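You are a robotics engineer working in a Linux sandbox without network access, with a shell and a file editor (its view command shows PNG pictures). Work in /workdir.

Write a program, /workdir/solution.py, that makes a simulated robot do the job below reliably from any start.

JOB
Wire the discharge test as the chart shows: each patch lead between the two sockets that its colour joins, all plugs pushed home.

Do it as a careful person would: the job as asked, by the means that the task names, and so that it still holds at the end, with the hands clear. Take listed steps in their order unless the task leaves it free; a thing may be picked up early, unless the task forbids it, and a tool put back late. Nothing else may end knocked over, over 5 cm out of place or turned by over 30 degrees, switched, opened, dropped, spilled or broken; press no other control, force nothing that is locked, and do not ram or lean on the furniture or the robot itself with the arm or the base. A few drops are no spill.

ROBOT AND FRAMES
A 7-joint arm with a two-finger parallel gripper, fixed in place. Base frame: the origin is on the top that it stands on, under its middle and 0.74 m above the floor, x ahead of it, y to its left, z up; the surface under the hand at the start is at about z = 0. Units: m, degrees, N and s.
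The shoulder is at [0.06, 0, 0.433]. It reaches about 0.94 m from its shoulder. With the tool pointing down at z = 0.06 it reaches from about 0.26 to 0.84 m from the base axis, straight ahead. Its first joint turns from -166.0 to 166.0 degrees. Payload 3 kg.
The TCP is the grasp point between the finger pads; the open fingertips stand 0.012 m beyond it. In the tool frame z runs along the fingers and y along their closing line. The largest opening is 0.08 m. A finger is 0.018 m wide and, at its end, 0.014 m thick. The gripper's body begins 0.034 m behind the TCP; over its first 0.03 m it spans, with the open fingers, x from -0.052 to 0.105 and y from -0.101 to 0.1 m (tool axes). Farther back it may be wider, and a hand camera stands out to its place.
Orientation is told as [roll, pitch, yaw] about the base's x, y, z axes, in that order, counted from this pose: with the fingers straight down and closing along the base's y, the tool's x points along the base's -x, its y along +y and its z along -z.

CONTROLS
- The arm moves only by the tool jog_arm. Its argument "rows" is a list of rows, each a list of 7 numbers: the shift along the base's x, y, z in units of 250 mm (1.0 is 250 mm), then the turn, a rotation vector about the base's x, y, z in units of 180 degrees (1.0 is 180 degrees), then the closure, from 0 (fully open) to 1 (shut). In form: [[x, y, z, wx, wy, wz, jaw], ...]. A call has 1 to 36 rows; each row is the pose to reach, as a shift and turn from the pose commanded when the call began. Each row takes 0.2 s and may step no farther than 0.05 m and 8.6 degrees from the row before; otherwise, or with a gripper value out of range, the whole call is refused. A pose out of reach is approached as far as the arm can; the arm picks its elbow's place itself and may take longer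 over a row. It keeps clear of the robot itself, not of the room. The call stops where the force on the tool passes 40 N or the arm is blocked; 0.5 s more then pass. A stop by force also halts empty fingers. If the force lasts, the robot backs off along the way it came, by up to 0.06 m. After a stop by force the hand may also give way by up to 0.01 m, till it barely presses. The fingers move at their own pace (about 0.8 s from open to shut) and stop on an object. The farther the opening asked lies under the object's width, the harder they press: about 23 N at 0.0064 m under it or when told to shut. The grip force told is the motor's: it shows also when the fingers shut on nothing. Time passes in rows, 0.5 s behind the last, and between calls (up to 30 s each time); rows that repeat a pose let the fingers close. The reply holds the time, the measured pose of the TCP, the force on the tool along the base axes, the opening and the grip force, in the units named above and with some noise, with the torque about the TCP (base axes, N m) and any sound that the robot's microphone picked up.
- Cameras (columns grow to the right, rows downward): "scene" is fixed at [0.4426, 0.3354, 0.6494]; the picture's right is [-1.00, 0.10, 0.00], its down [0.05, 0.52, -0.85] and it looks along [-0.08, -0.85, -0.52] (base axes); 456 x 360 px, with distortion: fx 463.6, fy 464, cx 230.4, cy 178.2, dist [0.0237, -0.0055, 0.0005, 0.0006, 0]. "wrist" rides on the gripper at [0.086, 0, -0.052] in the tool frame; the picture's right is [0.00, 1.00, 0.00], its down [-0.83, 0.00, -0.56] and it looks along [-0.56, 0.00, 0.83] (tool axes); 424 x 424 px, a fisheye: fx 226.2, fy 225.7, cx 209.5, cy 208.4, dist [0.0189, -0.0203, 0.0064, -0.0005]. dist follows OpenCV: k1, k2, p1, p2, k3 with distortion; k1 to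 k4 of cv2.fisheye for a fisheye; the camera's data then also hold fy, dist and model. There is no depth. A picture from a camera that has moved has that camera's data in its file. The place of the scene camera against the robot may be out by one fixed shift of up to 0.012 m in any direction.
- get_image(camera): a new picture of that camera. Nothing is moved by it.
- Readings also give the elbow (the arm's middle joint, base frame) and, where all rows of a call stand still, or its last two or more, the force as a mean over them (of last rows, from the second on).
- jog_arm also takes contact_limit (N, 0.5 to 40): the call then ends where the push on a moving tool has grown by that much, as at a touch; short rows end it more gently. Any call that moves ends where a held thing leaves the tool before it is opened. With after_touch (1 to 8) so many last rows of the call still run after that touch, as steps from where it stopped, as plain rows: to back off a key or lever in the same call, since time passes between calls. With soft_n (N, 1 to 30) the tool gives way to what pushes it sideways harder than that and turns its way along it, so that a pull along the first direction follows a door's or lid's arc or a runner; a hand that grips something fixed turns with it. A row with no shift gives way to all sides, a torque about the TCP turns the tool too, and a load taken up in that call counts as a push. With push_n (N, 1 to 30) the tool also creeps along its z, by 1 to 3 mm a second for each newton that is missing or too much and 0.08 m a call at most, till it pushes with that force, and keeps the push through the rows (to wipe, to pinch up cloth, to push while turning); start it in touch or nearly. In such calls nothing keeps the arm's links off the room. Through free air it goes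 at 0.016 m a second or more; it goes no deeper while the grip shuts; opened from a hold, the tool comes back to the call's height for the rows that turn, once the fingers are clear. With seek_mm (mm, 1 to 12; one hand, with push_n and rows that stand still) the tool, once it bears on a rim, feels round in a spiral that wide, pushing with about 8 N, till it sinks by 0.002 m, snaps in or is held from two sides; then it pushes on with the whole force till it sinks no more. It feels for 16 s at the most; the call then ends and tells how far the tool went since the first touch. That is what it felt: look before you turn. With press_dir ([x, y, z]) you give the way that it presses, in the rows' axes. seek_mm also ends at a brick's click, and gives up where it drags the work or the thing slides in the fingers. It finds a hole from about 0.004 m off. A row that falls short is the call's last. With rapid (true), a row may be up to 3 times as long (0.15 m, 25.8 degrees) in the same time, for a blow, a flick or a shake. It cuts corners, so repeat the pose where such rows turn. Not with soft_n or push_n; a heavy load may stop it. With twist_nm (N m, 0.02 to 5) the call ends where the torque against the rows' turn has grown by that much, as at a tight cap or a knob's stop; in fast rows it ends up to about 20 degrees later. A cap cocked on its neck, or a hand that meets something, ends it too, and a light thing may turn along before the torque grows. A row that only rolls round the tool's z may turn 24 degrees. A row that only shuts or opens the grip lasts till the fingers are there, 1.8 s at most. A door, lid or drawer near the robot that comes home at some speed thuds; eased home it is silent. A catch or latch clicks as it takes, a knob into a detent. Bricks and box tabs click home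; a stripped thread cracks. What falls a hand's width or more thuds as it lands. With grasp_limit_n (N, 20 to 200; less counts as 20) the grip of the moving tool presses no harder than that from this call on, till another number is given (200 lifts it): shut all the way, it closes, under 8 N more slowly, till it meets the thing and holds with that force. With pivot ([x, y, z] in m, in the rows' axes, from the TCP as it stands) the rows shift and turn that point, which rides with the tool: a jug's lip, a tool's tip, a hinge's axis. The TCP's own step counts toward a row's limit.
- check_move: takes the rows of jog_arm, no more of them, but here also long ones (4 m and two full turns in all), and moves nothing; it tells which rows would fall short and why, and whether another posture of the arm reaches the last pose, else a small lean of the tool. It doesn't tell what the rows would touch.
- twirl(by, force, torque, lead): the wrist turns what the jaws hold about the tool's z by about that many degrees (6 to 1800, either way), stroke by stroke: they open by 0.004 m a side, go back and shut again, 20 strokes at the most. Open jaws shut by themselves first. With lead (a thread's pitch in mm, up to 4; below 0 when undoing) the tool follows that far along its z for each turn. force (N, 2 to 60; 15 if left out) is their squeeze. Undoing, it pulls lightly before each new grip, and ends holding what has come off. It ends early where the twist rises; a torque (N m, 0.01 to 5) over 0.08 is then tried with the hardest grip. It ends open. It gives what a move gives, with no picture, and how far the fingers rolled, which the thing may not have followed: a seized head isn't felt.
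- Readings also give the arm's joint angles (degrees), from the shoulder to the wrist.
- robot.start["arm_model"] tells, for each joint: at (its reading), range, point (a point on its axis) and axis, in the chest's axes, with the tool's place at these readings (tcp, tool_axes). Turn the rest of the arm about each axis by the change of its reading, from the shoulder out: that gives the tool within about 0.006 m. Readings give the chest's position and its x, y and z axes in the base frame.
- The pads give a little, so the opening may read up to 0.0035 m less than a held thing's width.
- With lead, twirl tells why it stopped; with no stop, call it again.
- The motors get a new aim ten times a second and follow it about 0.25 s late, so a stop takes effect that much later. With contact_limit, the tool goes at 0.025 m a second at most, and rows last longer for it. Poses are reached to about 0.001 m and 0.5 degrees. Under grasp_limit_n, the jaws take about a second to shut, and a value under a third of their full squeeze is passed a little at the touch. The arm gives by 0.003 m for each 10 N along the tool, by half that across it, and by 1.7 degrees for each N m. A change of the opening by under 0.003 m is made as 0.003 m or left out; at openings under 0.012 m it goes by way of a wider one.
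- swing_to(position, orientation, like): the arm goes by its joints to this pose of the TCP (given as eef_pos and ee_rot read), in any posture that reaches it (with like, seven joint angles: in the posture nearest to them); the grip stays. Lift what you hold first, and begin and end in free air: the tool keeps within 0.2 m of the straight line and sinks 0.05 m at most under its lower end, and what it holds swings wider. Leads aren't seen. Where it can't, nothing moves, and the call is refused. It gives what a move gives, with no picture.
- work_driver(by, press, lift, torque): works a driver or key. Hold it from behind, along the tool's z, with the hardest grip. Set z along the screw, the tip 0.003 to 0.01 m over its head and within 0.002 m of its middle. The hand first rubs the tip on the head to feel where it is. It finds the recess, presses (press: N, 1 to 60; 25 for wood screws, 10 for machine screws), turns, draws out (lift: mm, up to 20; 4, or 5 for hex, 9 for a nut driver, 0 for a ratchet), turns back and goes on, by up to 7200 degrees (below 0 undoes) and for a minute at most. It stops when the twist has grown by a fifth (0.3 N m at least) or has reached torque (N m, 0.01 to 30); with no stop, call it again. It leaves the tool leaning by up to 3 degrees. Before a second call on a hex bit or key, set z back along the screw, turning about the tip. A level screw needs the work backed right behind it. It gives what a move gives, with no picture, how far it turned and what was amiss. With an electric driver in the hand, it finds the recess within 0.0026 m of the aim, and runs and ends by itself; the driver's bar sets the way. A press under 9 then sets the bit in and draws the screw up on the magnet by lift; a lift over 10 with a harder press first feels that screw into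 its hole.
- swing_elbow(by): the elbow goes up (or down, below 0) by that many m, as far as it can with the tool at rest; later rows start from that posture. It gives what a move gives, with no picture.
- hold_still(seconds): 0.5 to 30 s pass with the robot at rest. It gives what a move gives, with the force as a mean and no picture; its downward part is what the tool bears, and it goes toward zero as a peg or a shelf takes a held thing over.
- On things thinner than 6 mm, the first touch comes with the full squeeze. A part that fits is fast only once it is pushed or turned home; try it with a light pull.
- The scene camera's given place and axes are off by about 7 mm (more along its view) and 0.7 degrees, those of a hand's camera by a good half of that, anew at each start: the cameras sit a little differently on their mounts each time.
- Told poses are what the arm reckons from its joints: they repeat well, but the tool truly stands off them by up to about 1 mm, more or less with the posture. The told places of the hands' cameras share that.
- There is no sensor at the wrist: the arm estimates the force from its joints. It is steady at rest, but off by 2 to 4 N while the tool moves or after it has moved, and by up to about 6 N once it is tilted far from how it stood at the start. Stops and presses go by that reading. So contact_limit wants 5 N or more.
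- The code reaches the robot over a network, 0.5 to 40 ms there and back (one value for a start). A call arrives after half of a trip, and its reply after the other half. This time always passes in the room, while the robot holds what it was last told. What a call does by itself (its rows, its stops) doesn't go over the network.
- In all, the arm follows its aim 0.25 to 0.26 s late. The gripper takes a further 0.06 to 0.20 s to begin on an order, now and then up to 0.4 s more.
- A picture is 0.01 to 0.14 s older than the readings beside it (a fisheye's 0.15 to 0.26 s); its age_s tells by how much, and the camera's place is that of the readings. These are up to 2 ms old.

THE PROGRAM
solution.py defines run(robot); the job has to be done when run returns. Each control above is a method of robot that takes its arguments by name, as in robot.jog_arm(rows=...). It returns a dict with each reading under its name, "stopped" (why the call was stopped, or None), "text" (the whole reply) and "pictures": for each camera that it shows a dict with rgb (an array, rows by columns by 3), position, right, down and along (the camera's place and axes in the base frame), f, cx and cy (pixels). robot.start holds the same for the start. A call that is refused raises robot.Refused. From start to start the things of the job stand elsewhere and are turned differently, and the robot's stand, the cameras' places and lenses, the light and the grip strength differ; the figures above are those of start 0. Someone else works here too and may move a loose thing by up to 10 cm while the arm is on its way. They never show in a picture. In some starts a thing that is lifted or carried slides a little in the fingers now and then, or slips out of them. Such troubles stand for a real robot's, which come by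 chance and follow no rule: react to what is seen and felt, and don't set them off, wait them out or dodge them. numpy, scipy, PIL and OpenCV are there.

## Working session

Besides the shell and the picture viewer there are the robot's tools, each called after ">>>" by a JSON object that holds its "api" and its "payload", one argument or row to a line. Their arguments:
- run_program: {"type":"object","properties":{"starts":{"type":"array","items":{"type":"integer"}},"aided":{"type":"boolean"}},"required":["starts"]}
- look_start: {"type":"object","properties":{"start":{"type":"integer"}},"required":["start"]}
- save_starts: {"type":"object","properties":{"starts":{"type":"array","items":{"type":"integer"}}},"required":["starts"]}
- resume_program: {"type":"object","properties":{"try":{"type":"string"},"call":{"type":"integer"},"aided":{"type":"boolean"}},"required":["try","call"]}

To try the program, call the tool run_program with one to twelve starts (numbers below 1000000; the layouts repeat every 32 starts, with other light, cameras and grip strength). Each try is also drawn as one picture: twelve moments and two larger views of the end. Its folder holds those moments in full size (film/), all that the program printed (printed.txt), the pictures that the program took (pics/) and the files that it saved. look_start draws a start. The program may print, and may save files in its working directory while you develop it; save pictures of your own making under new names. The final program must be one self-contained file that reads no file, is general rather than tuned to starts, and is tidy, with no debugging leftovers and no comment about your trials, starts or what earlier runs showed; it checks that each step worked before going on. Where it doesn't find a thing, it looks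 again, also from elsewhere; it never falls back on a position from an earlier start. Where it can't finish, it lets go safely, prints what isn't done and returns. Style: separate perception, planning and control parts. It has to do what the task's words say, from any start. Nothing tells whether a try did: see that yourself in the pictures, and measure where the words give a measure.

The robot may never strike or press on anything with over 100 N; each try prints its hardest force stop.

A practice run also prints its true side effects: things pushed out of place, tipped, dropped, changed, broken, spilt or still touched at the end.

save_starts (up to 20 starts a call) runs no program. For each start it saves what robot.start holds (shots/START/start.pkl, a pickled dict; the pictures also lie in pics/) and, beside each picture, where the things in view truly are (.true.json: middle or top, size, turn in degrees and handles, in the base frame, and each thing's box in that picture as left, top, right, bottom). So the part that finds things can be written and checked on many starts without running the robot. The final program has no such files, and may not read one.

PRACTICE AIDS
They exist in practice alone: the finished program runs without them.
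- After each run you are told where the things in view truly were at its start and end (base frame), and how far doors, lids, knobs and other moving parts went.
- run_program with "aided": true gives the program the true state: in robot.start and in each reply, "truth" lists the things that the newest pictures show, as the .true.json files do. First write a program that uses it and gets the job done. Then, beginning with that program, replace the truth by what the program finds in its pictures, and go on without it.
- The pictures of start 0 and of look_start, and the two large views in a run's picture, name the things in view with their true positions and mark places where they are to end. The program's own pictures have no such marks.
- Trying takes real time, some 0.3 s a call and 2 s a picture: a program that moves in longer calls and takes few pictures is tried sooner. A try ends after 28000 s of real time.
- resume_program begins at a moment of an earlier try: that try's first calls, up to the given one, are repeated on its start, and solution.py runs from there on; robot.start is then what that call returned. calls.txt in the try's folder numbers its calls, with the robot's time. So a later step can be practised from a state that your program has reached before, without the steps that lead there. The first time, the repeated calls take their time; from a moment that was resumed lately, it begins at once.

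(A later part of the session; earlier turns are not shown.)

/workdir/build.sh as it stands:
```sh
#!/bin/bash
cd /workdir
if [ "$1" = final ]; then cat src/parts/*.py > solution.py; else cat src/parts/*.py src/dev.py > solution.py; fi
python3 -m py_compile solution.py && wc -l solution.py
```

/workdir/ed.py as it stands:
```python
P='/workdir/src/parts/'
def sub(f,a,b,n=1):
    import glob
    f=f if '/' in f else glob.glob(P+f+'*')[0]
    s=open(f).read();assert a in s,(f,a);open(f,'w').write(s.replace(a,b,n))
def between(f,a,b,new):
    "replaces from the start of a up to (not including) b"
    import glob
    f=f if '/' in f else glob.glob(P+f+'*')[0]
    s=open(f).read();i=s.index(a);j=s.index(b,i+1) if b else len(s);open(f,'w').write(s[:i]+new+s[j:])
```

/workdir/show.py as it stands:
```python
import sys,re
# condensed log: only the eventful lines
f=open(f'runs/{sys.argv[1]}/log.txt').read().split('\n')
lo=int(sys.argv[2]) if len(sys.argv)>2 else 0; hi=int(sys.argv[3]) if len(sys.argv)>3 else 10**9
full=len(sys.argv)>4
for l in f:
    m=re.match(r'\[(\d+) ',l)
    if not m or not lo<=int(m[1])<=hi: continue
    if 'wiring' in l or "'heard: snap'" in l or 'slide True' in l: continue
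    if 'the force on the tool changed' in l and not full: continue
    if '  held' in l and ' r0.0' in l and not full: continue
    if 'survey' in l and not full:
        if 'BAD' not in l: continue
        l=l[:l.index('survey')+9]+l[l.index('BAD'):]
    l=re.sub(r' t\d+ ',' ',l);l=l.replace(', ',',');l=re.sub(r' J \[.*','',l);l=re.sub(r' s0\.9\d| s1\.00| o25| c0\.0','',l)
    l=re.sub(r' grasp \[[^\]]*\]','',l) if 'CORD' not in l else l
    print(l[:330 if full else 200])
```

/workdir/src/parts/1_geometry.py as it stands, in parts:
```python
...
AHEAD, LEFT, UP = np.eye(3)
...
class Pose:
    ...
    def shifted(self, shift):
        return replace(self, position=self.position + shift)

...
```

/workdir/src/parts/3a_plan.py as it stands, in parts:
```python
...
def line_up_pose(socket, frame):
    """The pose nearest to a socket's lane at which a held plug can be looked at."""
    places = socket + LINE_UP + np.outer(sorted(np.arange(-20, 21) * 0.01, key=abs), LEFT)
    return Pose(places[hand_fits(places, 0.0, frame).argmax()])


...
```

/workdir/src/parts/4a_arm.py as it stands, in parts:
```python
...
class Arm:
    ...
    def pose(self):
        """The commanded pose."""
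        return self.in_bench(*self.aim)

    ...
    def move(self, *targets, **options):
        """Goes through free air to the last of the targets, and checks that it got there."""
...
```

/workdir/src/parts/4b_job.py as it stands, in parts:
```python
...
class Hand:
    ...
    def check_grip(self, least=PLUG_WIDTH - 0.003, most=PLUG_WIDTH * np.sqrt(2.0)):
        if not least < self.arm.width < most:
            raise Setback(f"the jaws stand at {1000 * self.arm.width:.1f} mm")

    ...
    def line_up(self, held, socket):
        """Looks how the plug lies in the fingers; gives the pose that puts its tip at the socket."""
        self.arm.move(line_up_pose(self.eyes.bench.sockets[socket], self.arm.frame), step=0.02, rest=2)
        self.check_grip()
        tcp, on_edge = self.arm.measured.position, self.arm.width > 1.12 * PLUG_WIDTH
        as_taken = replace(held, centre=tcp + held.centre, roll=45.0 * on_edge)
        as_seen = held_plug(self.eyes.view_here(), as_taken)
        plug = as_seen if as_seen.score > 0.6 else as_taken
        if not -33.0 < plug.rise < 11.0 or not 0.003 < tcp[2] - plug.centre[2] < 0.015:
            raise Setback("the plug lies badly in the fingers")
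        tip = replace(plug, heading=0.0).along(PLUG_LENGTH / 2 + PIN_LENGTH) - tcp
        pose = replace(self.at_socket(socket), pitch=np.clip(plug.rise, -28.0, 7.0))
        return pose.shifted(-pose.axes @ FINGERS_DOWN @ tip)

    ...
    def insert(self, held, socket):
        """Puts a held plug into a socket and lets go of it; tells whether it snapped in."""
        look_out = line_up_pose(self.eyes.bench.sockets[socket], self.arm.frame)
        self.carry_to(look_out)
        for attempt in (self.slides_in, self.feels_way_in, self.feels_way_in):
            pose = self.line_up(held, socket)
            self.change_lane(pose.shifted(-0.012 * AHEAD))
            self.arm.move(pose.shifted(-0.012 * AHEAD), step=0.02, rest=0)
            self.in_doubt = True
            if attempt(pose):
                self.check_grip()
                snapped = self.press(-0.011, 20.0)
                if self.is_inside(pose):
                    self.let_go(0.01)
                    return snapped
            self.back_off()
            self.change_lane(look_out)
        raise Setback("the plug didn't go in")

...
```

```bash
cd /workdir && sed -n 1,12p runs/032_start32/log.txt | cut -c1-260; sed -n 58,76p runs/032_start32/calls.txt | cut -c1-200; sed -n 1,12p runs/032_start37/log.txt | cut -c1-260; grep -h "SWING" runs/0[2-3][2-5]_*/log.txt | cut -c1-100 | awk '{print}' | tail -50
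```

```text
[25 t36 p12] wiring {'red': [1, 2], 'yellow': [3, 4], 'blue': [5, 6], 'black': [0, 7]}
[34 t39 p12] rolls [0, 0, 0, 0, 0, 0, 0, 0]
[40 t46 p15] survey 3 red[-65, -102, 7]h-28 red[-95, -158, 7]h-28 yel[-173, 144, 7]h4 yel[-195, 83, 7]h1 blu[-123, 32, 7]h-23 blu[-135, -36, 7]h-26 bla[-47, -235, 6]h-1 bla[-41, 275, 5]h-0
[40 t46 p15] STEP red[-65, -102, 7]h-28 s1.00 grasp [-67, -101] y-28 o25 c0.0 -> [-162, -94] y0 cost 4.6 J [53, 52, 1]
[59 t81 p19] survey 3 red[-110, -158, 7]h-1 red[-160, -95, 7]h1 yel[-173, 144, 7]h4 yel[-195, 82, 7]h1 blu[-123, 32, 7]h-23 blu[-135, -36, 7]h-26 bla[-41, 275, 6]h-1 bla[-47, -235, 6]h-1
[59 t81 p19] STEP red[-110, -158, 7]h-1 s1.00 grasp [-112, -158] y-1 o25 c0.0 -> [-242, -156] y0 cost 3.2 J [35, 47, -11]
[73 t112 p20]    ! [' as the arm can: row 6 (row 6: joint 5, 6 at its end (1 is at the shoulder); short by 0.019 m and 0.0 degrees)'] [-176, -73, 206] [-2.  0. -2.] 0.0799
[73 t114 p20]    SWING [-66.  24.  22. 126. 164. -33. -77.]
[79 t126 p23] survey 3 red[-178, -98, 6]h-14 red[-233, -163, 9]h-23 yel[-173, 144, 8]h4 yel[-195, 83, 8]h1 blu[-123, 32, 7]h-23 blu[-135, -36, 7]h-26 bla[-41, 275, 6]h-0 bla[-46, -235, 5]h-1
[79 t126 p23] STEP red[-178, -98, 6]h-14 s0.99 grasp [-180, -97] y-14 o25 c0.0 -> [-267, -31] y0 cost 1.5 J [26, 164, -33]
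[98 t163 p27] survey 3 red[-265, -32, 6]h8 red[-233, -162, 10]h-27 yel[-173, 144, 7]h4 yel[-195, 82, 7]h1 blu[-123, 31, 7]h-23 blu[-135, -36, 7]h-26 bla[-41, 275, 5]h-0 bla[-46, -235, 6]h-1
[98 t163 p27] STEP bla[-41, 275, 5]h-0 s0.95 grasp [-43, 275] y-0 o25 c0.0 -> socket 0 cost 1.0 J [29, 44, -12]
58 81.0 s jog_arm
59 81.0 s get_image
60 87.3 s jog_arm
61 87.3 s get_image
62 88.9 s jog_arm
63 91.0 s jog_arm
64 92.9 s jog_arm
65 96.1 s jog_arm
66 102.7 s jog_arm
67 103.8 s jog_arm
68 105.9 s jog_arm
69 108.5 s jog_arm
70 109.4 s jog_arm
71 111.3 s jog_arm
72 112.3 s jog_arm
73 114.1 s jog_arm
74 118.7 s swing_to
75 121.4 s jog_arm
76 121.5 s get_image
[25 t33 p12] wiring {'red': [1, 2], 'yellow': [3, 4], 'blue': [5, 6], 'black': [0, 7]}
[34 t36 p12] rolls [0, 0, 0, 0, 0, 0, 0, 0]
[40 t43 p15] survey 3 red[-141, -177, 7]h-9 red[-131, -114, 7]h-9 yel[-100, 125, 7]h26 yel[-127, 183, 7]h26 blu[-88, -11, 7]h9 blu[-78, -74, 7]h9 bla[-183, -217, 6]h-15r3 bla[-49, 277, 4]h-14
[40 t43 p15] STEP red[-131, -114, 7]h-9 s0.98 grasp [-133, -113] y-9 o25 c0.0 -> [-192, -62] y0 cost 3.4 J [48, 47, 0]
[59 t77 p19] survey 3 red[-141, -176, 7]h-13 red[-188, -62, 7]h15 yel[-100, 125, 7]h25 yel[-127, 183, 7]h26 blu[-80, -75, 7]h13 blu[-88, -11, 7]h9 bla[-183, -217, 5]h-15r3 bla[-50, 276, 5]h-14
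[59 t77 p19] STEP red[-141, -176, 7]h-13 s0.99 grasp [-143, -176] y-23 o28 c0.1 -> [-242, -125] y0 cost 2.4 J [20, 49, -5]
[68 t100 p20]    ! ['stopped in row 8: the force on the tool changed by as much as was aske'] [-242, -125, 16] [-0.  0.  1.] 0.0122
[73 t108 p20]    ! [' as the arm can: row 3 (row 3: joint 5, 6 at its end (1 is at the shoulder); short by 0.018 m and 0.0 degrees)'] [-209, -93, 153] [-1.  2. -0.] 0.0797
[73 t109 p20]    SWING [ 54.  37.  15. 112. 164. -33. -55.]
[79 t120 p23] survey 3 red[-238, -125, 7]h-9 red[-192, -61, 7]h-4 yel[-100, 125, 8]h25 yel[-128, 183, 8]h26 blu[-80, -75, 8]h13 blu[-88, -11, 8]h9 bla[-50, 275, 6]h-14 bla[-183, -216, 7]h-15r2
[79 t120 p23] STEP red[-192, -61, 7]h-4 s0.97 grasp [-194, -60] y-4 o25 c0.0 -> [-242, 31] y0 cost 1.1 J [37, 164, -33]
[98 t157 p27] survey 3 red[-231, -122, 7]h-34 red[-241, 30, 7]h9 yel[-100, 125, 7]h25 yel[-128, 183, 7]h26 blu[-80, -75, 8]h14 blu[-88, -11, 8]h9 bla[-50, 276, 5]h-14 bla[-182, -217, 7]h-15
[74 t112 p20]    SWING [-66.  24.  22. 126. 164. -33. -76.]
[252 t383 p48]    SWING [ 40.  27. -93. 140.  38.  48.  54.]
[37 t38 p12]    SWING [ 149.   14. -102.  144.   22.   42.   75.]
[204 t299 p39]    SWING [142.  31. -95. 142.  43.  50.  60.]
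[123 t187 p29]    SWING [ 98.   6. -46. 134.   7.  42.  91.]
[142 t220 p33]    SWING [ 82.  32. -87. 135.  42.  52.  56.]
[283 t420 p54]    SWING [ 12.  25. -75. 127.  38.  75.  49.]
[487 t745 p88]    SWING [ 45.  15. -98. 142.  23.  42.  64.]
[159 t247 p33]    SWING [ 41.  32.  17. 117. 163. -33. -66.]
[459 t719 p83]    SWING [ 50.  29.  19. 120. 163. -33. -31.]
[160 t247 p33]    SWING [124.  22. -79. 133.  31.  47.  69.]
[73 t114 p20]    SWING [-66.  24.  22. 126. 164. -33. -77.]
[37 t38 p12]    SWING [ 148.   15. -101.  143.   23.   42.   74.]
[186 t288 p39]    SWING [141.  33. -95. 141.  44.  51.  60.]
[73 t109 p20]    SWING [ 54.  37.  15. 112. 164. -33. -55.]
[141 t228 p33]    SWING [ 81.  32. -87. 135.  43.  52.  55.]
[125 t199 p29]    SWING [129.  20. -72. 131.  28.  46.  82.]
[36 t40 p12]    SWING [ 108.   15. -111.  146.   22.   41.   69.]
[223 t352 p43]    SWING [ 101.   22. -103.  146.   30.   44.   64.]
[475 t772 p88]    SWING [ 94.  27. -97. 142.  33.  52.  61.]
```

```bash
cd /workdir && python3 - <<'E'
exec(open('/workdir/ed.py').read())
sub('4b','''        self.arm.move(line_up_pose(self.eyes.bench.sockets[socket], self.arm.frame), step=0.02, rest=2)
        self.check_grip()
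        tcp, on_edge''','''        look_out = line_up_pose(self.eyes.bench.sockets[socket], self.arm.frame)
        self.arm.move(replace(look_out, roll=self.arm.pose.roll), look_out, step=0.02, rest=2)
        self.check_grip()
        tcp, on_edge''')
sub('4b','''            self.arm.move(pose.shifted(-0.012 * AHEAD), step=0.02, rest=0)''','''            self.arm.move(replace(self.arm.pose, roll=pose.roll), pose.shifted(-0.012 * AHEAD), step=0.02, rest=0)''')
E
./build.sh
```

```text
1864 solution.py
```

>>> {"api": "run_program", "payload": {
  "starts": [68,66,46,47,98,65,70,72,73,74,75,67],
  "aided": true
}}

```text
start 68: the program ran to its end; ended at 775 s after 518 calls; force stops 0; side effects: none; picture: runs/033_start68/film.png
truly, at the start (base frame, m): red patch lead middle [0.127, 0.469, 0.003]; red banana plug middle [0.227, 0.446, 0.007], turned -122.0 degrees; red banana plug middle [0.195, 0.391, 0.007], turned -121.0 degrees; yellow patch lead middle [0.433, 0.645, 0.003]; yellow banana plug middle [0.511, 0.578, 0.007], turned -149.0 degrees; yellow banana plug middle [0.456, 0.544, 0.007], turned -149.0 degrees; blue patch lead middle [0.234, 0.458, 0.003]; blue banana plug middle [0.335, 0.44, 0.007], turned -118.0 degrees; blue banana plug middle [0.305, 0.383, 0.007], turned -118.0 degrees; black patch lead middle [0.255, 0.588, 0.002]; black banana plug middle [0.135, 0.324, 0.007], turned -142.0 degrees; black banana plug middle [0.557, 0.613, 0.007], turned -142.0 degrees
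truly, at the end (base frame, m): red patch lead middle [0.413, 0.526, 0.033]; red banana plug middle [0.499, 0.502, 0.036], turned -135.0 degrees; red banana plug middle [0.453, 0.456, 0.036], turned -135.0 degrees; yellow patch lead middle [0.318, 0.456, 0.02]; yellow banana plug middle [0.41, 0.413, 0.036], turned -135.0 degrees; yellow banana plug middle [0.364, 0.367, 0.036], turned -135.0 degrees; blue patch lead middle [0.23, 0.369, 0.021]; blue banana plug middle [0.322, 0.325, 0.036], turned -135.0 degrees; blue banana plug middle [0.276, 0.279, 0.036], turned -135.0 degrees; black patch lead middle [0.269, 0.525, 0.011]; black banana plug middle [0.234, 0.237, 0.036], turned -135.0 degrees; black banana plug middle [0.541, 0.544, 0.036], turned -135.0 degrees; wiring chart middle [0.519, 0.193, 0.133], turned -139.0 degrees
All leads are wired as the chart shows. steps 16 setbacks 0 t 775 cpu 60

start 66: the program ran to its end; ended at 756 s after 486 calls; force stops 0; side effects: none; picture: runs/033_start66/film.png
truly, at the start (base frame, m): red patch lead middle [0.248, 0.531, 0.005]; red banana plug middle [0.307, 0.443, 0.007], turned -163.0 degrees; red banana plug middle [0.243, 0.43, 0.007], turned -164.0 degrees; yellow patch lead middle [0.346, 0.624, 0.006]; yellow banana plug middle [0.444, 0.591, 0.007], turned -127.0 degrees; yellow banana plug middle [0.405, 0.54, 0.007], turned -126.0 degrees; blue patch lead middle [0.288, 0.464, 0.003]; blue banana plug middle [0.385, 0.432, 0.007], turned -125.0 degrees; blue banana plug middle [0.349, 0.38, 0.007], turned -126.0 degrees; black patch lead middle [0.251, 0.542, 0.003]; black banana plug middle [0.11, 0.28, 0.007], turned -149.0 degrees; black banana plug middle [0.548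, 0.541, 0.007], turned -150.0 degrees; wiring chart middle [0.597, 0.183, 0.133], turned -138.0 degrees
truly, at the end (base frame, m): red patch lead middle [0.494, 0.55, 0.023]; red banana plug middle [0.569, 0.502, 0.036], turned -135.0 degrees; red banana plug middle [0.523, 0.456, 0.036], turned -135.0 degrees; yellow patch lead middle [0.392, 0.46, 0.02]; yellow banana plug middle [0.481, 0.413, 0.036], turned -135.0 degrees; yellow banana plug middle [0.435, 0.368, 0.036], turned -135.0 degrees; blue patch lead middle [0.303, 0.37, 0.019]; blue banana plug middle [0.393, 0.325, 0.036], turned -135.0 degrees; blue banana plug middle [0.347, 0.279, 0.036], turned -135.0 degrees; black patch lead middle [0.389, 0.5, 0.014]; black banana plug middle [0.304, 0.237, 0.036], turned -135.0 degrees; black banana plug middle [0.612, 0.544, 0.036], turned -135.0 degrees; wiring chart middle [0.597, 0.183, 0.133], turned -138.0 degrees
All leads are wired as the chart shows. steps 15 setbacks 0 t 756 cpu 79

start 46: the program ran to its end; ended at 828 s after 503 calls; force stops 0; side effects: none; picture: runs/033_start46/film.png
truly, at the start (base frame, m): red patch lead middle [0.362, 0.014, 0.003]; red banana plug middle [0.364, -0.089, 0.007], turned 163.0 degrees; red banana plug middle [0.303, -0.07, 0.007], turned 163.0 degrees; yellow patch lead middle [0.6, 0.038, 0.003]; yellow banana plug middle [0.672, -0.036, 0.007], turned -153.0 degrees; yellow banana plug middle [0.615, -0.064, 0.007], turned -153.0 degrees; blue patch lead middle [0.467, -0.007, 0.003]; blue banana plug middle [0.506, -0.102, 0.007], turned -176.0 degrees; blue banana plug middle [0.442, -0.107, 0.007], turned -176.0 degrees; black patch lead middle [0.541, 0.117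, 0.002]; black banana plug middle [0.262, 0.012, 0.007], turned 169.0 degrees; black banana plug middle [0.763, -0.083, 0.007], turned 169.0 degrees
truly, at the end (base frame, m): red patch lead middle [0.627, -0.053, 0.02]; red banana plug middle [0.657, -0.148, 0.036], turned 180.0 degrees; red banana plug middle [0.592, -0.148, 0.036], turned -180.0 degrees; yellow patch lead middle [0.498, -0.052, 0.02]; yellow banana plug middle [0.532, -0.148, 0.036], turned -180.0 degrees; yellow banana plug middle [0.467, -0.148, 0.036], turned -180.0 degrees; blue patch lead middle [0.373, -0.052, 0.019]; blue banana plug middle [0.407, -0.148, 0.036], turned -180.0 degrees; blue banana plug middle [0.342, -0.148, 0.036], turned -180.0 degrees; black patch lead middle [0.521, 0.03, 0.01]; black banana plug middle [0.282, -0.148, 0.036], turned 180.0 degrees; black banana plug middle [0.717, -0.148, 0.036], turned 180.0 degrees; wiring chart middle [0.401, -0.399, 0.133], turned -178.0 degrees
All leads are wired as the chart shows. steps 19 setbacks 0 t 828 cpu 75

start 47: the program ran to its end; ended at 876 s after 541 calls; force stops 0; side effects: none; picture: runs/033_start47/film.png
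truly, at the start (base frame, m): red patch lead middle [0.209, 0.442, 0.004]; red banana plug middle [0.306, 0.406, 0.007], turned -129.0 degrees; red banana plug middle [0.266, 0.356, 0.007], turned -130.0 degrees; yellow patch lead middle [0.406, 0.494, 0.005]; yellow banana plug middle [0.497, 0.445, 0.007], turned -136.0 degrees; yellow banana plug middle [0.451, 0.401, 0.007], turned -136.0 degrees; blue patch lead middle [0.261, 0.329, 0.007]; blue banana plug middle [0.356, 0.293, 0.007], turned -128.0 degrees; blue banana plug middle [0.317, 0.243, 0.007], turned -128.0 degrees; black patch lead middle [0.353, 0.455, 0.002]; black banana plug middle [0.253, 0.174, 0.007], turned -141.0 degrees; black banana plug middle [0.649, 0.495, 0.007], turned -141.0 degrees; wiring chart middle [0.595, 0.118, 0.133], turned -132.0 degrees
truly, at the end (base frame, m): red patch lead middle [0.443, 0.441, 0.02]; red banana plug middle [0.534, 0.396, 0.036], turned -135.0 degrees; red banana plug middle [0.488, 0.35, 0.036], turned -135.0 degrees; yellow patch lead middle [0.354, 0.351, 0.019]; yellow banana plug middle [0.446, 0.307, 0.036], turned -135.0 degrees; yellow banana plug middle [0.4, 0.261, 0.036], turned -135.0 degrees; blue patch lead middle [0.264, 0.261, 0.024]; blue banana plug middle [0.357, 0.219, 0.036], turned -135.0 degrees; blue banana plug middle [0.311, 0.173, 0.036], turned -135.0 degrees; black patch lead middle [0.32, 0.428, 0.01]; black banana plug middle [0.269, 0.131, 0.036], turned -135.0 degrees; black banana plug middle [0.577, 0.438, 0.036], turned -135.0 degrees; wiring chart middle [0.595, 0.118, 0.133], turned -132.0 degrees
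All leads are wired as the chart shows. steps 19 setbacks 0 t 876 cpu 82

start 98: the program ran to its end; ended at 759 s after 493 calls; force stops 0; side effects: none; picture: runs/033_start98/film.png
truly, at the start (base frame, m): red patch lead middle [0.248, 0.531, 0.005]; red banana plug middle [0.307, 0.443, 0.007], turned -163.0 degrees; red banana plug middle [0.243, 0.43, 0.007], turned -165.0 degrees; yellow patch lead middle [0.346, 0.624, 0.006]; yellow banana plug middle [0.444, 0.59, 0.007], turned -127.0 degrees; yellow banana plug middle [0.405, 0.54, 0.007], turned -126.0 degrees; blue patch lead middle [0.288, 0.464, 0.003]; blue banana plug middle [0.385, 0.432, 0.007], turned -125.0 degrees; blue banana plug middle [0.349, 0.38, 0.007], turned -126.0 degrees; black patch lead middle [0.251, 0.542, 0.003]; black banana plug middle [0.11, 0.28, 0.007], turned -149.0 degrees; black banana plug middle [0.549, 0.541, 0.007], turned -150.0 degrees
truly, at the end (base frame, m): red patch lead middle [0.473, 0.536, 0.023]; red banana plug middle [0.57, 0.502, 0.036], turned -135.0 degrees; red banana plug middle [0.524, 0.456, 0.036], turned -135.0 degrees; yellow patch lead middle [0.392, 0.46, 0.02]; yellow banana plug middle [0.481, 0.413, 0.036], turned -135.0 degrees; yellow banana plug middle [0.435, 0.367, 0.036], turned -135.0 degrees; blue patch lead middle [0.301, 0.368, 0.02]; blue banana plug middle [0.393, 0.325, 0.036], turned -135.0 degrees; blue banana plug middle [0.347, 0.279, 0.036], turned -135.0 degrees; black patch lead middle [0.379, 0.497, 0.017]; black banana plug middle [0.304, 0.237, 0.036], turned -135.0 degrees; black banana plug middle [0.612, 0.544, 0.036], turned -135.0 degrees; wiring chart middle [0.597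, 0.183, 0.133], turned -138.0 degrees
All leads are wired as the chart shows. steps 15 setbacks 0 t 759 cpu 71

start 65: the program ran to its end; ended at 824 s after 505 calls; force stops 0; side effects: none; picture: runs/033_start65/film.png
truly, at the start (base frame, m): red patch lead middle [0.232, 0.326, 0.005]; red banana plug middle [0.312, 0.26, 0.007], turned -147.0 degrees; red banana plug middle [0.258, 0.227, 0.007], turned -148.0 degrees; yellow patch lead middle [0.456, 0.436, 0.003]; yellow banana plug middle [0.536, 0.372, 0.007], turned -146.0 degrees; yellow banana plug middle [0.483, 0.337, 0.007], turned -146.0 degrees; blue patch lead middle [0.311, 0.358, 0.006]; blue banana plug middle [0.411, 0.327, 0.007], turned -124.0 degrees; blue banana plug middle [0.37, 0.276, 0.007], turned -124.0 degrees; black patch lead middle [0.289, 0.302, 0.002]; black banana plug middle [0.27, 0.004, 0.007], turned -125.0 degrees; black banana plug middle [0.562, 0.422, 0.007], turned -125.0 degrees; wiring chart middle [0.596, 0.035, 0.133], turned -132.0 degrees
truly, at the end (base frame, m): red patch lead middle [0.477, 0.403, 0.019]; red banana plug middle [0.569, 0.36, 0.036], turned -135.0 degrees; red banana plug middle [0.523, 0.314, 0.036], turned -135.0 degrees; yellow patch lead middle [0.391, 0.317, 0.019]; yellow banana plug middle [0.481, 0.272, 0.036], turned -135.0 degrees; yellow banana plug middle [0.435, 0.226, 0.036], turned -135.0 degrees; blue patch lead middle [0.304, 0.23, 0.02]; blue banana plug middle [0.393, 0.184, 0.036], turned -135.0 degrees; blue banana plug middle [0.347, 0.138, 0.036], turned -135.0 degrees; black patch lead middle [0.354, 0.392, 0.01]; black banana plug middle [0.304, 0.095, 0.036], turned -135.0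 degrees; black banana plug middle [0.612, 0.403, 0.036], turned -135.0 degrees; wiring chart middle [0.596, 0.035, 0.133], turned -132.0 degrees
All leads are wired as the chart shows. steps 17 setbacks 0 t 824 cpu 71

start 70: the program ran to its end; ended at 768 s after 498 calls; force stops 0; side effects: none; picture: runs/033_start70/film.png
truly, at the start (base frame, m): red patch lead middle [0.251, 0.365, 0.003]; red banana plug middle [0.338, 0.309, 0.007], turned -141.0 degrees; red banana plug middle [0.288, 0.269, 0.007], turned -141.0 degrees; yellow patch lead middle [0.405, 0.589, 0.003]; yellow banana plug middle [0.497, 0.544, 0.007], turned -134.0 degrees; yellow banana plug middle [0.453, 0.498, 0.007], turned -134.0 degrees; blue patch lead middle [0.321, 0.458, 0.003]; blue banana plug middle [0.424, 0.453, 0.007], turned -111.0 degrees; blue banana plug middle [0.401, 0.393, 0.007], turned -111.0 degrees; black patch lead middle [0.296, 0.539, 0.002]; black banana plug middle [0.256, 0.243, 0.007], turned -129.0 degrees; black banana plug middle [0.578, 0.639, 0.007], turned -129.0 degrees
truly, at the end (base frame, m): red patch lead middle [0.477, 0.544, 0.02]; red banana plug middle [0.569, 0.502, 0.036], turned -135.0 degrees; red banana plug middle [0.524, 0.456, 0.036], turned -135.0 degrees; yellow patch lead middle [0.389, 0.456, 0.02]; yellow banana plug middle [0.481, 0.413, 0.036], turned -135.0 degrees; yellow banana plug middle [0.435, 0.367, 0.036], turned -135.0 degrees; blue patch lead middle [0.301, 0.368, 0.02]; blue banana plug middle [0.393, 0.325, 0.036], turned -135.0 degrees; blue banana plug middle [0.347, 0.279, 0.036], turned -135.0 degrees; black patch lead middle [0.322, 0.511, 0.01]; black banana plug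 middle [0.304, 0.237, 0.036], turned -135.0 degrees; black banana plug middle [0.612, 0.544, 0.036], turned -135.0 degrees; wiring chart middle [0.67, 0.273, 0.133], turned -133.0 degrees
All leads are wired as the chart shows. steps 17 setbacks 0 t 768 cpu 64

start 72: the program ran to its end; ended at 883 s after 571 calls; force stops 0; side effects: none; picture: runs/033_start72/film.png
truly, at the start (base frame, m): red patch lead middle [0.249, 0.394, 0.003]; red banana plug middle [0.339, 0.344, 0.007], turned -138.0 degrees; red banana plug middle [0.292, 0.3, 0.007], turned -138.0 degrees; yellow patch lead middle [0.388, 0.594, 0.003]; yellow banana plug middle [0.483, 0.554, 0.007], turned -130.0 degrees; yellow banana plug middle [0.441, 0.506, 0.007], turned -130.0 degrees; blue patch lead middle [0.288, 0.505, 0.003]; blue banana plug middle [0.384, 0.469, 0.007], turned -128.0 degrees; blue banana plug middle [0.345, 0.419, 0.007], turned -128.0 degrees; black patch lead middle [0.252, 0.558, 0.002]; black banana plug middle [0.232, 0.26, 0.007], turned -125.0 degrees; black banana plug middle [0.526, 0.677, 0.007], turned -125.0 degrees
truly, at the end (base frame, m): red patch lead middle [0.477, 0.545, 0.02]; red banana plug middle [0.57, 0.502, 0.036], turned -135.0 degrees; red banana plug middle [0.524, 0.456, 0.036], turned -135.0 degrees; yellow patch lead middle [0.408, 0.464, 0.018]; yellow banana plug middle [0.481, 0.413, 0.036], turned -135.0 degrees; yellow banana plug middle [0.435, 0.367, 0.036], turned -135.0 degrees; blue patch lead middle [0.306, 0.373, 0.021]; blue banana plug middle [0.393, 0.325, 0.036], turned -135.0 degrees; blue banana plug middle [0.347, 0.279, 0.036], turned -135.0 degrees; black patch lead middle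 [0.33, 0.515, 0.01]; black banana plug middle [0.304, 0.237, 0.036], turned -135.0 degrees; black banana plug middle [0.612, 0.544, 0.036], turned -135.0 degrees; wiring chart middle [0.713, 0.303, 0.133], turned -130.0 degrees
All leads are wired as the chart shows. steps 20 setbacks 0 t 883 cpu 76

start 73: the program ran to its end; ended at 785 s after 525 calls; force stops 0; side effects: none; picture: runs/033_start73/film.png
truly, at the start (base frame, m): red patch lead middle [0.251, 0.369, 0.003]; red banana plug middle [0.329, 0.302, 0.007], turned -149.0 degrees; red banana plug middle [0.274, 0.269, 0.007], turned -149.0 degrees; yellow patch lead middle [0.513, 0.564, 0.003]; yellow banana plug middle [0.578, 0.484, 0.007], turned -159.0 degrees; yellow banana plug middle [0.518, 0.461, 0.007], turned -159.0 degrees; blue patch lead middle [0.368, 0.468, 0.003]; blue banana plug middle [0.438, 0.392, 0.007], turned -155.0 degrees; blue banana plug middle [0.379, 0.366, 0.007], turned -155.0 degrees; black patch lead middle [0.291, 0.534, 0.002]; black banana plug middle [0.237, 0.24, 0.007], turned -132.0 degrees; black banana plug middle [0.576, 0.621, 0.007], turned -132.0 degrees
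truly, at the end (base frame, m): red patch lead middle [0.516, 0.513, 0.02]; red banana plug middle [0.605, 0.466, 0.036], turned -135.0 degrees; red banana plug middle [0.559, 0.42, 0.036], turned -135.0 degrees; yellow patch lead middle [0.425, 0.422, 0.02]; yellow banana plug middle [0.516, 0.378, 0.036], turned -135.0 degrees; yellow banana plug middle [0.47, 0.332, 0.036], turned -135.0 degrees; blue patch lead middle [0.336, 0.333, 0.02]; blue banana plug middle [0.428, 0.29, 0.036], turned -135.0 degrees; blue banana plug middle [0.382, 0.244, 0.036], turned -135.0 degrees; black patch lead middle [0.358, 0.475, 0.01]; black banana plug middle [0.34, 0.201, 0.036], turned -135.0 degrees; black banana plug middle [0.647, 0.509, 0.036], turned -135.0 degrees; wiring chart middle [0.706, 0.209, 0.133], turned -136.0 degrees
All leads are wired as the chart shows. steps 16 setbacks 0 t 785 cpu 68

start 74: the program ran to its end; ended at 811 s after 516 calls; force stops 0; side effects: none; picture: runs/033_start74/film.png
truly, at the start (base frame, m): red patch lead middle [0.281, 0.347, 0.003]; red banana plug middle [0.373, 0.3, 0.007], turned -135.0 degrees; red banana plug middle [0.328, 0.255, 0.007], turned -135.0 degrees; yellow patch lead middle [0.436, 0.487, 0.003]; yellow banana plug middle [0.524, 0.433, 0.007], turned -140.0 degrees; yellow banana plug middle [0.475, 0.391, 0.007], turned -140.0 degrees; blue patch lead middle [0.351, 0.437, 0.003]; blue banana plug middle [0.436, 0.379, 0.007], turned -142.0 degrees; blue banana plug middle [0.385, 0.339, 0.007], turned -142.0 degrees; black patch lead middle [0.254, 0.414, 0.002]; black banana plug middle [0.193, 0.121, 0.007], turned -133.0 degrees; black banana plug middle [0.541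, 0.494, 0.007], turned -133.0 degrees
truly, at the end (base frame, m): red patch lead middle [0.477, 0.474, 0.02]; red banana plug middle [0.57, 0.431, 0.036], turned -135.0 degrees; red banana plug middle [0.523, 0.385, 0.036], turned -135.0 degrees; yellow patch lead middle [0.39, 0.387, 0.019]; yellow banana plug middle [0.481, 0.343, 0.036], turned -135.0 degrees; yellow banana plug middle [0.435, 0.297, 0.036], turned -135.0 degrees; blue patch lead middle [0.304, 0.301, 0.021]; blue banana plug middle [0.393, 0.254, 0.036], turned -135.0 degrees; blue banana plug middle [0.347, 0.208, 0.036], turned -135.0 degrees; black patch lead middle [0.353, 0.463, 0.01]; black banana plug middle [0.304, 0.166, 0.036], turned -135.0 degrees; black banana plug middle [0.612, 0.474, 0.036], turned -135.0 degrees; wiring chart middle [0.61, 0.148, 0.133], turned -131.0 degrees
All leads are wired as the chart shows. steps 17 setbacks 0 t 810 cpu 68

start 75: the program ran to its end; ended at 1058 s after 670 calls; force stops 0; side effects: none; picture: runs/033_start75/film.png
truly, at the start (base frame, m): red patch lead middle [0.29, 0.296, 0.003]; red banana plug middle [0.391, 0.274, 0.007], turned -121.0 degrees; red banana plug middle [0.358, 0.219, 0.007], turned -121.0 degrees; yellow patch lead middle [0.459, 0.511, 0.005]; yellow banana plug middle [0.562, 0.493, 0.007], turned -117.0 degrees; yellow banana plug middle [0.53, 0.44, 0.007], turned -115.0 degrees; blue patch lead middle [0.385, 0.427, 0.004]; blue banana plug middle [0.488, 0.409, 0.007], turned -116.0 degrees; blue banana plug middle [0.456, 0.354, 0.007], turned -116.0 degrees; black patch lead middle [0.401, 0.465, 0.002]; black banana plug middle [0.319, 0.178, 0.007], turned -139.0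 degrees; black banana plug middle [0.696, 0.521, 0.007], turned -138.0 degrees
truly, at the end (base frame, m): red patch lead middle [0.511, 0.439, 0.022]; red banana plug middle [0.605, 0.396, 0.036], turned -135.0 degrees; red banana plug middle [0.559, 0.35, 0.036], turned -135.0 degrees; yellow patch lead middle [0.425, 0.351, 0.019]; yellow banana plug middle [0.517, 0.307, 0.036], turned -135.0 degrees; yellow banana plug middle [0.471, 0.261, 0.036], turned -135.0 degrees; blue patch lead middle [0.336, 0.262, 0.02]; blue banana plug middle [0.428, 0.219, 0.036], turned -135.0 degrees; blue banana plug middle [0.382, 0.173, 0.036], turned -135.0 degrees; black patch lead middle [0.391, 0.43, 0.01]; black banana plug middle [0.34, 0.131, 0.036], turned -135.0 degrees; black banana plug middle [0.647, 0.438, 0.036], turned -135.0 degrees; wiring chart middle [0.722, 0.192, 0.133], turned -138.0 degrees
All leads are wired as the chart shows. steps 25 setbacks 1 t 1058 cpu 98

start 67: the program ran to its end; ended at 780 s after 495 calls; force stops 0; side effects: none; picture: runs/033_start67/film.png
truly, at the start (base frame, m): red patch lead middle [0.296, -0.181, 0.004]; red banana plug middle [0.27, -0.281, 0.007], turned 147.0 degrees; red banana plug middle [0.216, -0.246, 0.007], turned 147.0 degrees; yellow patch lead middle [0.428, -0.372, 0.003]; yellow banana plug middle [0.441, -0.474, 0.007], turned 169.0 degrees; yellow banana plug middle [0.378, -0.462, 0.007], turned 169.0 degrees; blue patch lead middle [0.301, -0.265, 0.003]; blue banana plug middle [0.268, -0.362, 0.007], turned 144.0 degrees; blue banana plug middle [0.217, -0.324, 0.007], turned 144.0 degrees; black patch lead middle [0.405, -0.254, 0.002]; black banana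 plug middle [0.113, -0.189, 0.007], turned 136.0 degrees; black banana plug middle [0.481, -0.542, 0.007], turned 136.0 degrees
truly, at the end (base frame, m): red patch lead middle [0.403, -0.477, 0.02]; red banana plug middle [0.36, -0.57, 0.036], turned 135.0 degrees; red banana plug middle [0.314, -0.524, 0.036], turned 135.0 degrees; yellow patch lead middle [0.318, -0.392, 0.02]; yellow banana plug middle [0.272, -0.481, 0.036], turned 135.0 degrees; yellow banana plug middle [0.226, -0.435, 0.036], turned 135.0 degrees; blue patch lead middle [0.227, -0.301, 0.02]; blue banana plug middle [0.184, -0.393, 0.036], turned 135.0 degrees; blue banana plug middle [0.138, -0.347, 0.036], turned 135.0 degrees; black patch lead middle [0.391, -0.352, 0.01]; black banana plug middle [0.095, -0.304, 0.036], turned 135.0 degrees; black banana plug middle [0.403, -0.612, 0.036], turned 135.0 degrees; wiring chart middle [0.009, -0.542, 0.133], turned 134.0 degrees
All leads are wired as the chart shows. steps 17 setbacks 0 t 780 cpu 70
```

```bash
cd /workdir && python3 show.py 033_start75 | grep -v -e '  held' -e 'press True' | cut -c1-190; for s in 68 66 46 47 98 65 70 72 73 74 67; do echo == $s; python3 show.py 033_start$s | grep -v -e STEP -e 'press ' -e '  held' -e ' truth ' -e rolls -e SWING -e 'All leads'| cut -c1-190; done
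```

```text
[34 p12] rolls [0,0,0,0,0,0,0,0]
[40 p15] STEP red[-81,-83,8]h15 y15 -> [-162,-62] y0 cost 4.9
[59 p19] STEP red[-81,-138,7]h12 y12 -> [-192,-125] y0 cost 4.4
[78 p23] STEP red[-157,-57,7]h4 y4 -> [-242,-62] y0 cost 3.2
[97 p27] STEP red[-194,-126,7]h6 y6 -> [-242,-125] y0 cost 1.7
[116 p31] STEP bla[-64,-199,6]h-5 y-5 -> socket 7 cost 1.0
[143 p33]    SWING [125.  26. -80. 133.  35.  48.  66.]
[149 p36] STEP blu[-91,20,8]h19 y19 -> [-82,-62] y0 cost 3.7
[168 p40] STEP blu[-105,78,8]h38 y38 -> [-82,0] y0 cost 2.6
[187 p44] STEP blu[-81,-61,9]h-9 y-9 -> [-82,-156] y0 cost 2.1
[206 p48] STEP blu[-75,-10,7]h32 y32 -> [-82,-94] y0 cost 1.2
[225 p52] STEP yel[-100,133,7]h20 y20 -> [-107,62] y0 cost 3.2
[244 p56] STEP yel[-113,191,7]h29 y29 -> [-82,125] y0 cost 2.6
[263 p60] STEP yel[-102,63,8]h-11 y-11 -> [-82,-31] y0 cost 2.0
[282 p64] STEP yel[-78,116,8]h33 y33 -> [-82,31] y0 cost 0.7
[301 p68] STEP bla[-39,311,6]h-2 y-2 LEAN16,-8 o19 c0.9 -> [-80,250] y0 cost 3.5
[320 p72] STEP bla[-78,249,6]h-15 y-15 -> socket 0 cost 1.0
[342 p74]   press False [-21.5 218.2  44.7] [-3. -1. -4.] 0.0122 37 [(-43,0),(-24,10),(-24,11),(-23,14),(-22,16),(-22,18),(-21,4)]
[370 p77] STEP red[-214,-63,11]h23 y23 c0.2 -> [-192,62] y0 cost 5.9
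[389 p81] STEP red[-178,-106,7]h-33 y-33 c0.2 -> [-192,0] y0 cost 4.6
[408 p85] STEP blu[-99,-138,7]h-25 y-25 -> socket 6 cost 2.0
[438 p90] STEP blu[-88,-81,7]h30 y30 -> socket 5 cost 1.0
[468 p95] STEP red[-191,61,8]h7 y7 -> [-162,156] y0 cost 3.2
[487 p99] STEP red[-184,7,8]h-42 y-42 c0.2 -> socket 2 cost 2.3
[509 p101]   press False [-23.7  92.9  44.9] [-0.  2. -2.] 0.0122 36 [(-42,-1),(-25,9),(-24,11),(-24,14),(-24,19),(-24,21),(-24,1)]
[535 p104] STEP red[-143,169,8]h59 y59 -> socket 1 cost 1.0
[544 p106] PRINT Setback: the plug lies badly in the fingers
[557 p109] STEP red[-98,162,8]h30 y30 -> socket 1 cost 1.0
[587 p114] STEP yel[-79,-32,8]h1 y1 -> socket 4 cost 2.0
[617 p119] STEP yel[-77,33,7]h20 y20 -> socket 3 cost 1.0
[639 p121]   press False [-25.3  33.1  45.6] [ 3.  3. -2.] 0.0122 37 [(-44,0),(-27,8),(-26,11),(-26,15),(-25,19),(-25,22),(-25,-3)]
[668 p125] gaps {0: -0.2,1: -0.9,2: -0.1,3: -0.0,4: 0.8,5: -1.2,6: -1.1,7: -1.0}
[669 p125] PRINT All leads are wired as the chart shows.
[669 p125] truth red[-17,158,36]h0 red[-17,93,36]h0 yel[-17,33,36]h0 yel[-17,-32,36]h0 blu[-17,-92,36]h0 blu[-17,-157,36]h0 bla[-17,-216,36]h0 bla[-17,218,36]h0
== 68
[517 p88] gaps {0: -0.1,1: -0.0,2: 0.3,3: 0.5,4: 0.9,5: 0.0,6: -0.3,7: 0.6}
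== 66
[167 p36] survey 3 BAD red[-210,-24,10]h3r-7s0.96 true red[-210,-21,10]h-11r-8
[198 p46] survey 9 BAD red[-127,82,10]h32r-8s0.99 true red[-123,95,8]h-57r-10 yel[-221,113,7]h-24r2s0.67 true yel[-221,116,7]h-18 bla[-185,-322,3]h-44s0.95 true bla[-185,-319,7]h-43
[250 p51] survey 3 BAD red[-126,81,11]h33r-7s0.99 true red[-123,96,8]h-56r-11 yel[-218,97,9]h11r4s0.69 true yel[-217,96,7]h8 yel[-222,115,6]h-21s0.63 true yel[-221,116,7]h-18
[281 p61] survey 9 BAD yel[-219,98,10]h11r10s0.70 true yel[-217,96,7]h7
[312 p66] survey 3 BAD yel[-220,96,10]h13r5s0.67 true yel[-218,94,7]h10 yel[-222,114,7]h-20s0.60 true yel[-219,116,7]h-16
[343 p71] survey 3 BAD yel[-220,96,9]h13r5s0.66 true yel[-218,94,7]h10 yel[-221,114,7]h-19s0.62 true yel[-219,116,7]h-16
[485 p96] gaps {0: 0.6,1: 0.4,2: 0.6,3: -0.2,4: -0.2,5: -1.0,6: -0.6,7: 0.0}
== 46
[191 p42] survey 3 BAD bla[-176,-238,3]h-10r3s0.97 true bla[-178,-235,7]h-11
[452 p91]   table [-246.1 -222.4   12.4] [-1.  1.  0.]
[500 p100] gaps {0: -0.5,1: 0.6,2: 0.9,3: -0.4,4: -0.5,5: -1.4,6: -0.4,7: 0.4}
== 47
[63 p19] survey 3 BAD bla[-4,312,0]h-8s0.93 true bla[-6,311,7]h-6
[273 p55]   table [-126.    62.8   12.4] [1. 2. 1.]
[489 p91]   table [-213.7 -150.1   12.3] [-1. -1. -1.]
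[539 p100] gaps {0: 0.0,1: -0.2,2: 0.3,3: 0.1,4: 0.1,5: -1.4,6: -1.0,7: 0.3}
== 98
[178 p42] survey 3 BAD red[-176,-10,11]h-32r-7s0.88 true red[-174,-7,7]h-44r-8
[209 p47] survey 3 BAD red[-176,-10,12]h-32r-7s0.87 true red[-174,-7,7]h-44r-8
[239 p52] survey 3 BAD red[-176,-10,12]h-31r-7s0.87 true red[-174,-7,7]h-44r-8
[258 p56] survey 3 BAD bla[-184,-323,4]h-39s0.94 true bla[-187,-319,7]h-39
[297 p62]   table [-246.7   53.8   12.1] [2. 0. 1.]
[492 p90] gaps {0: -0.3,1: 0.4,2: 0.6,3: -0.3,4: -0.1,5: 0.4,6: -0.8,7: -0.2}
== 65
[62 p19] survey 3 BAD bla[27,-309,5]h10s0.98 true bla[22,-309,7]h10
[416 p79]   table [-165.4 -180.5   12.2] [-2.  3. -0.]
[440 p83]   table [-189.7 -110.6   12. ] [-2.  2.  0.]
[502 p92] gaps {0: -1.6,1: -0.7,2: 0.1,3: -0.5,4: -0.3,5: -1.7,6: -0.8,7: -0.4}
== 70
[141 p33]    ! [' as the arm can: row 5 (row 5: joint 5,6 at its end (1 is at the shoulder); short by 0.025 m and 0.0 degrees)'] [-57,-137,175] [ 0. -2.  0.] 0.08
[496 p92] gaps {0: -1.1,1: -0.3,2: -0.4,3: -0.9,4: -0.6,5: -0.7,6: -0.3,7: -0.0}
== 72
[570 p104] gaps {0: -0.3,1: 0.5,2: 0.8,3: -0.6,4: -0.5,5: -0.8,6: -0.7,7: -1.0}
== 73
[176 p42] survey 9 BAD bla[-156,188,2]h-4r-4s0.78 true bla[-158,188,7]h-6
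[524 p94] gaps {0: -0.3,1: 0.1,2: -0.4,3: -0.7,4: 0.7,5: -0.4,6: -0.8,7: -0.7}
== 74
[465 p83]   table [-217.  -260.8   12.1] [ 2.  0. -1.]
[515 p92] gaps {0: 0.7,1: 1.2,2: 1.1,3: 1.2,4: 1.3,5: 0.5,6: 1.0,7: -0.0}
== 67
[426 p79]   table [-279.4 -221.9   12.1] [-0. -0.  1.]
[447 p83]   table [-192.1 -144.1   12.2] [1. 2. 2.]
[494 p92] gaps {0: -0.2,1: -0.6,2: -0.2,3: -0.9,4: -0.4,5: -1.2,6: -0.4,7: -0.0}
```

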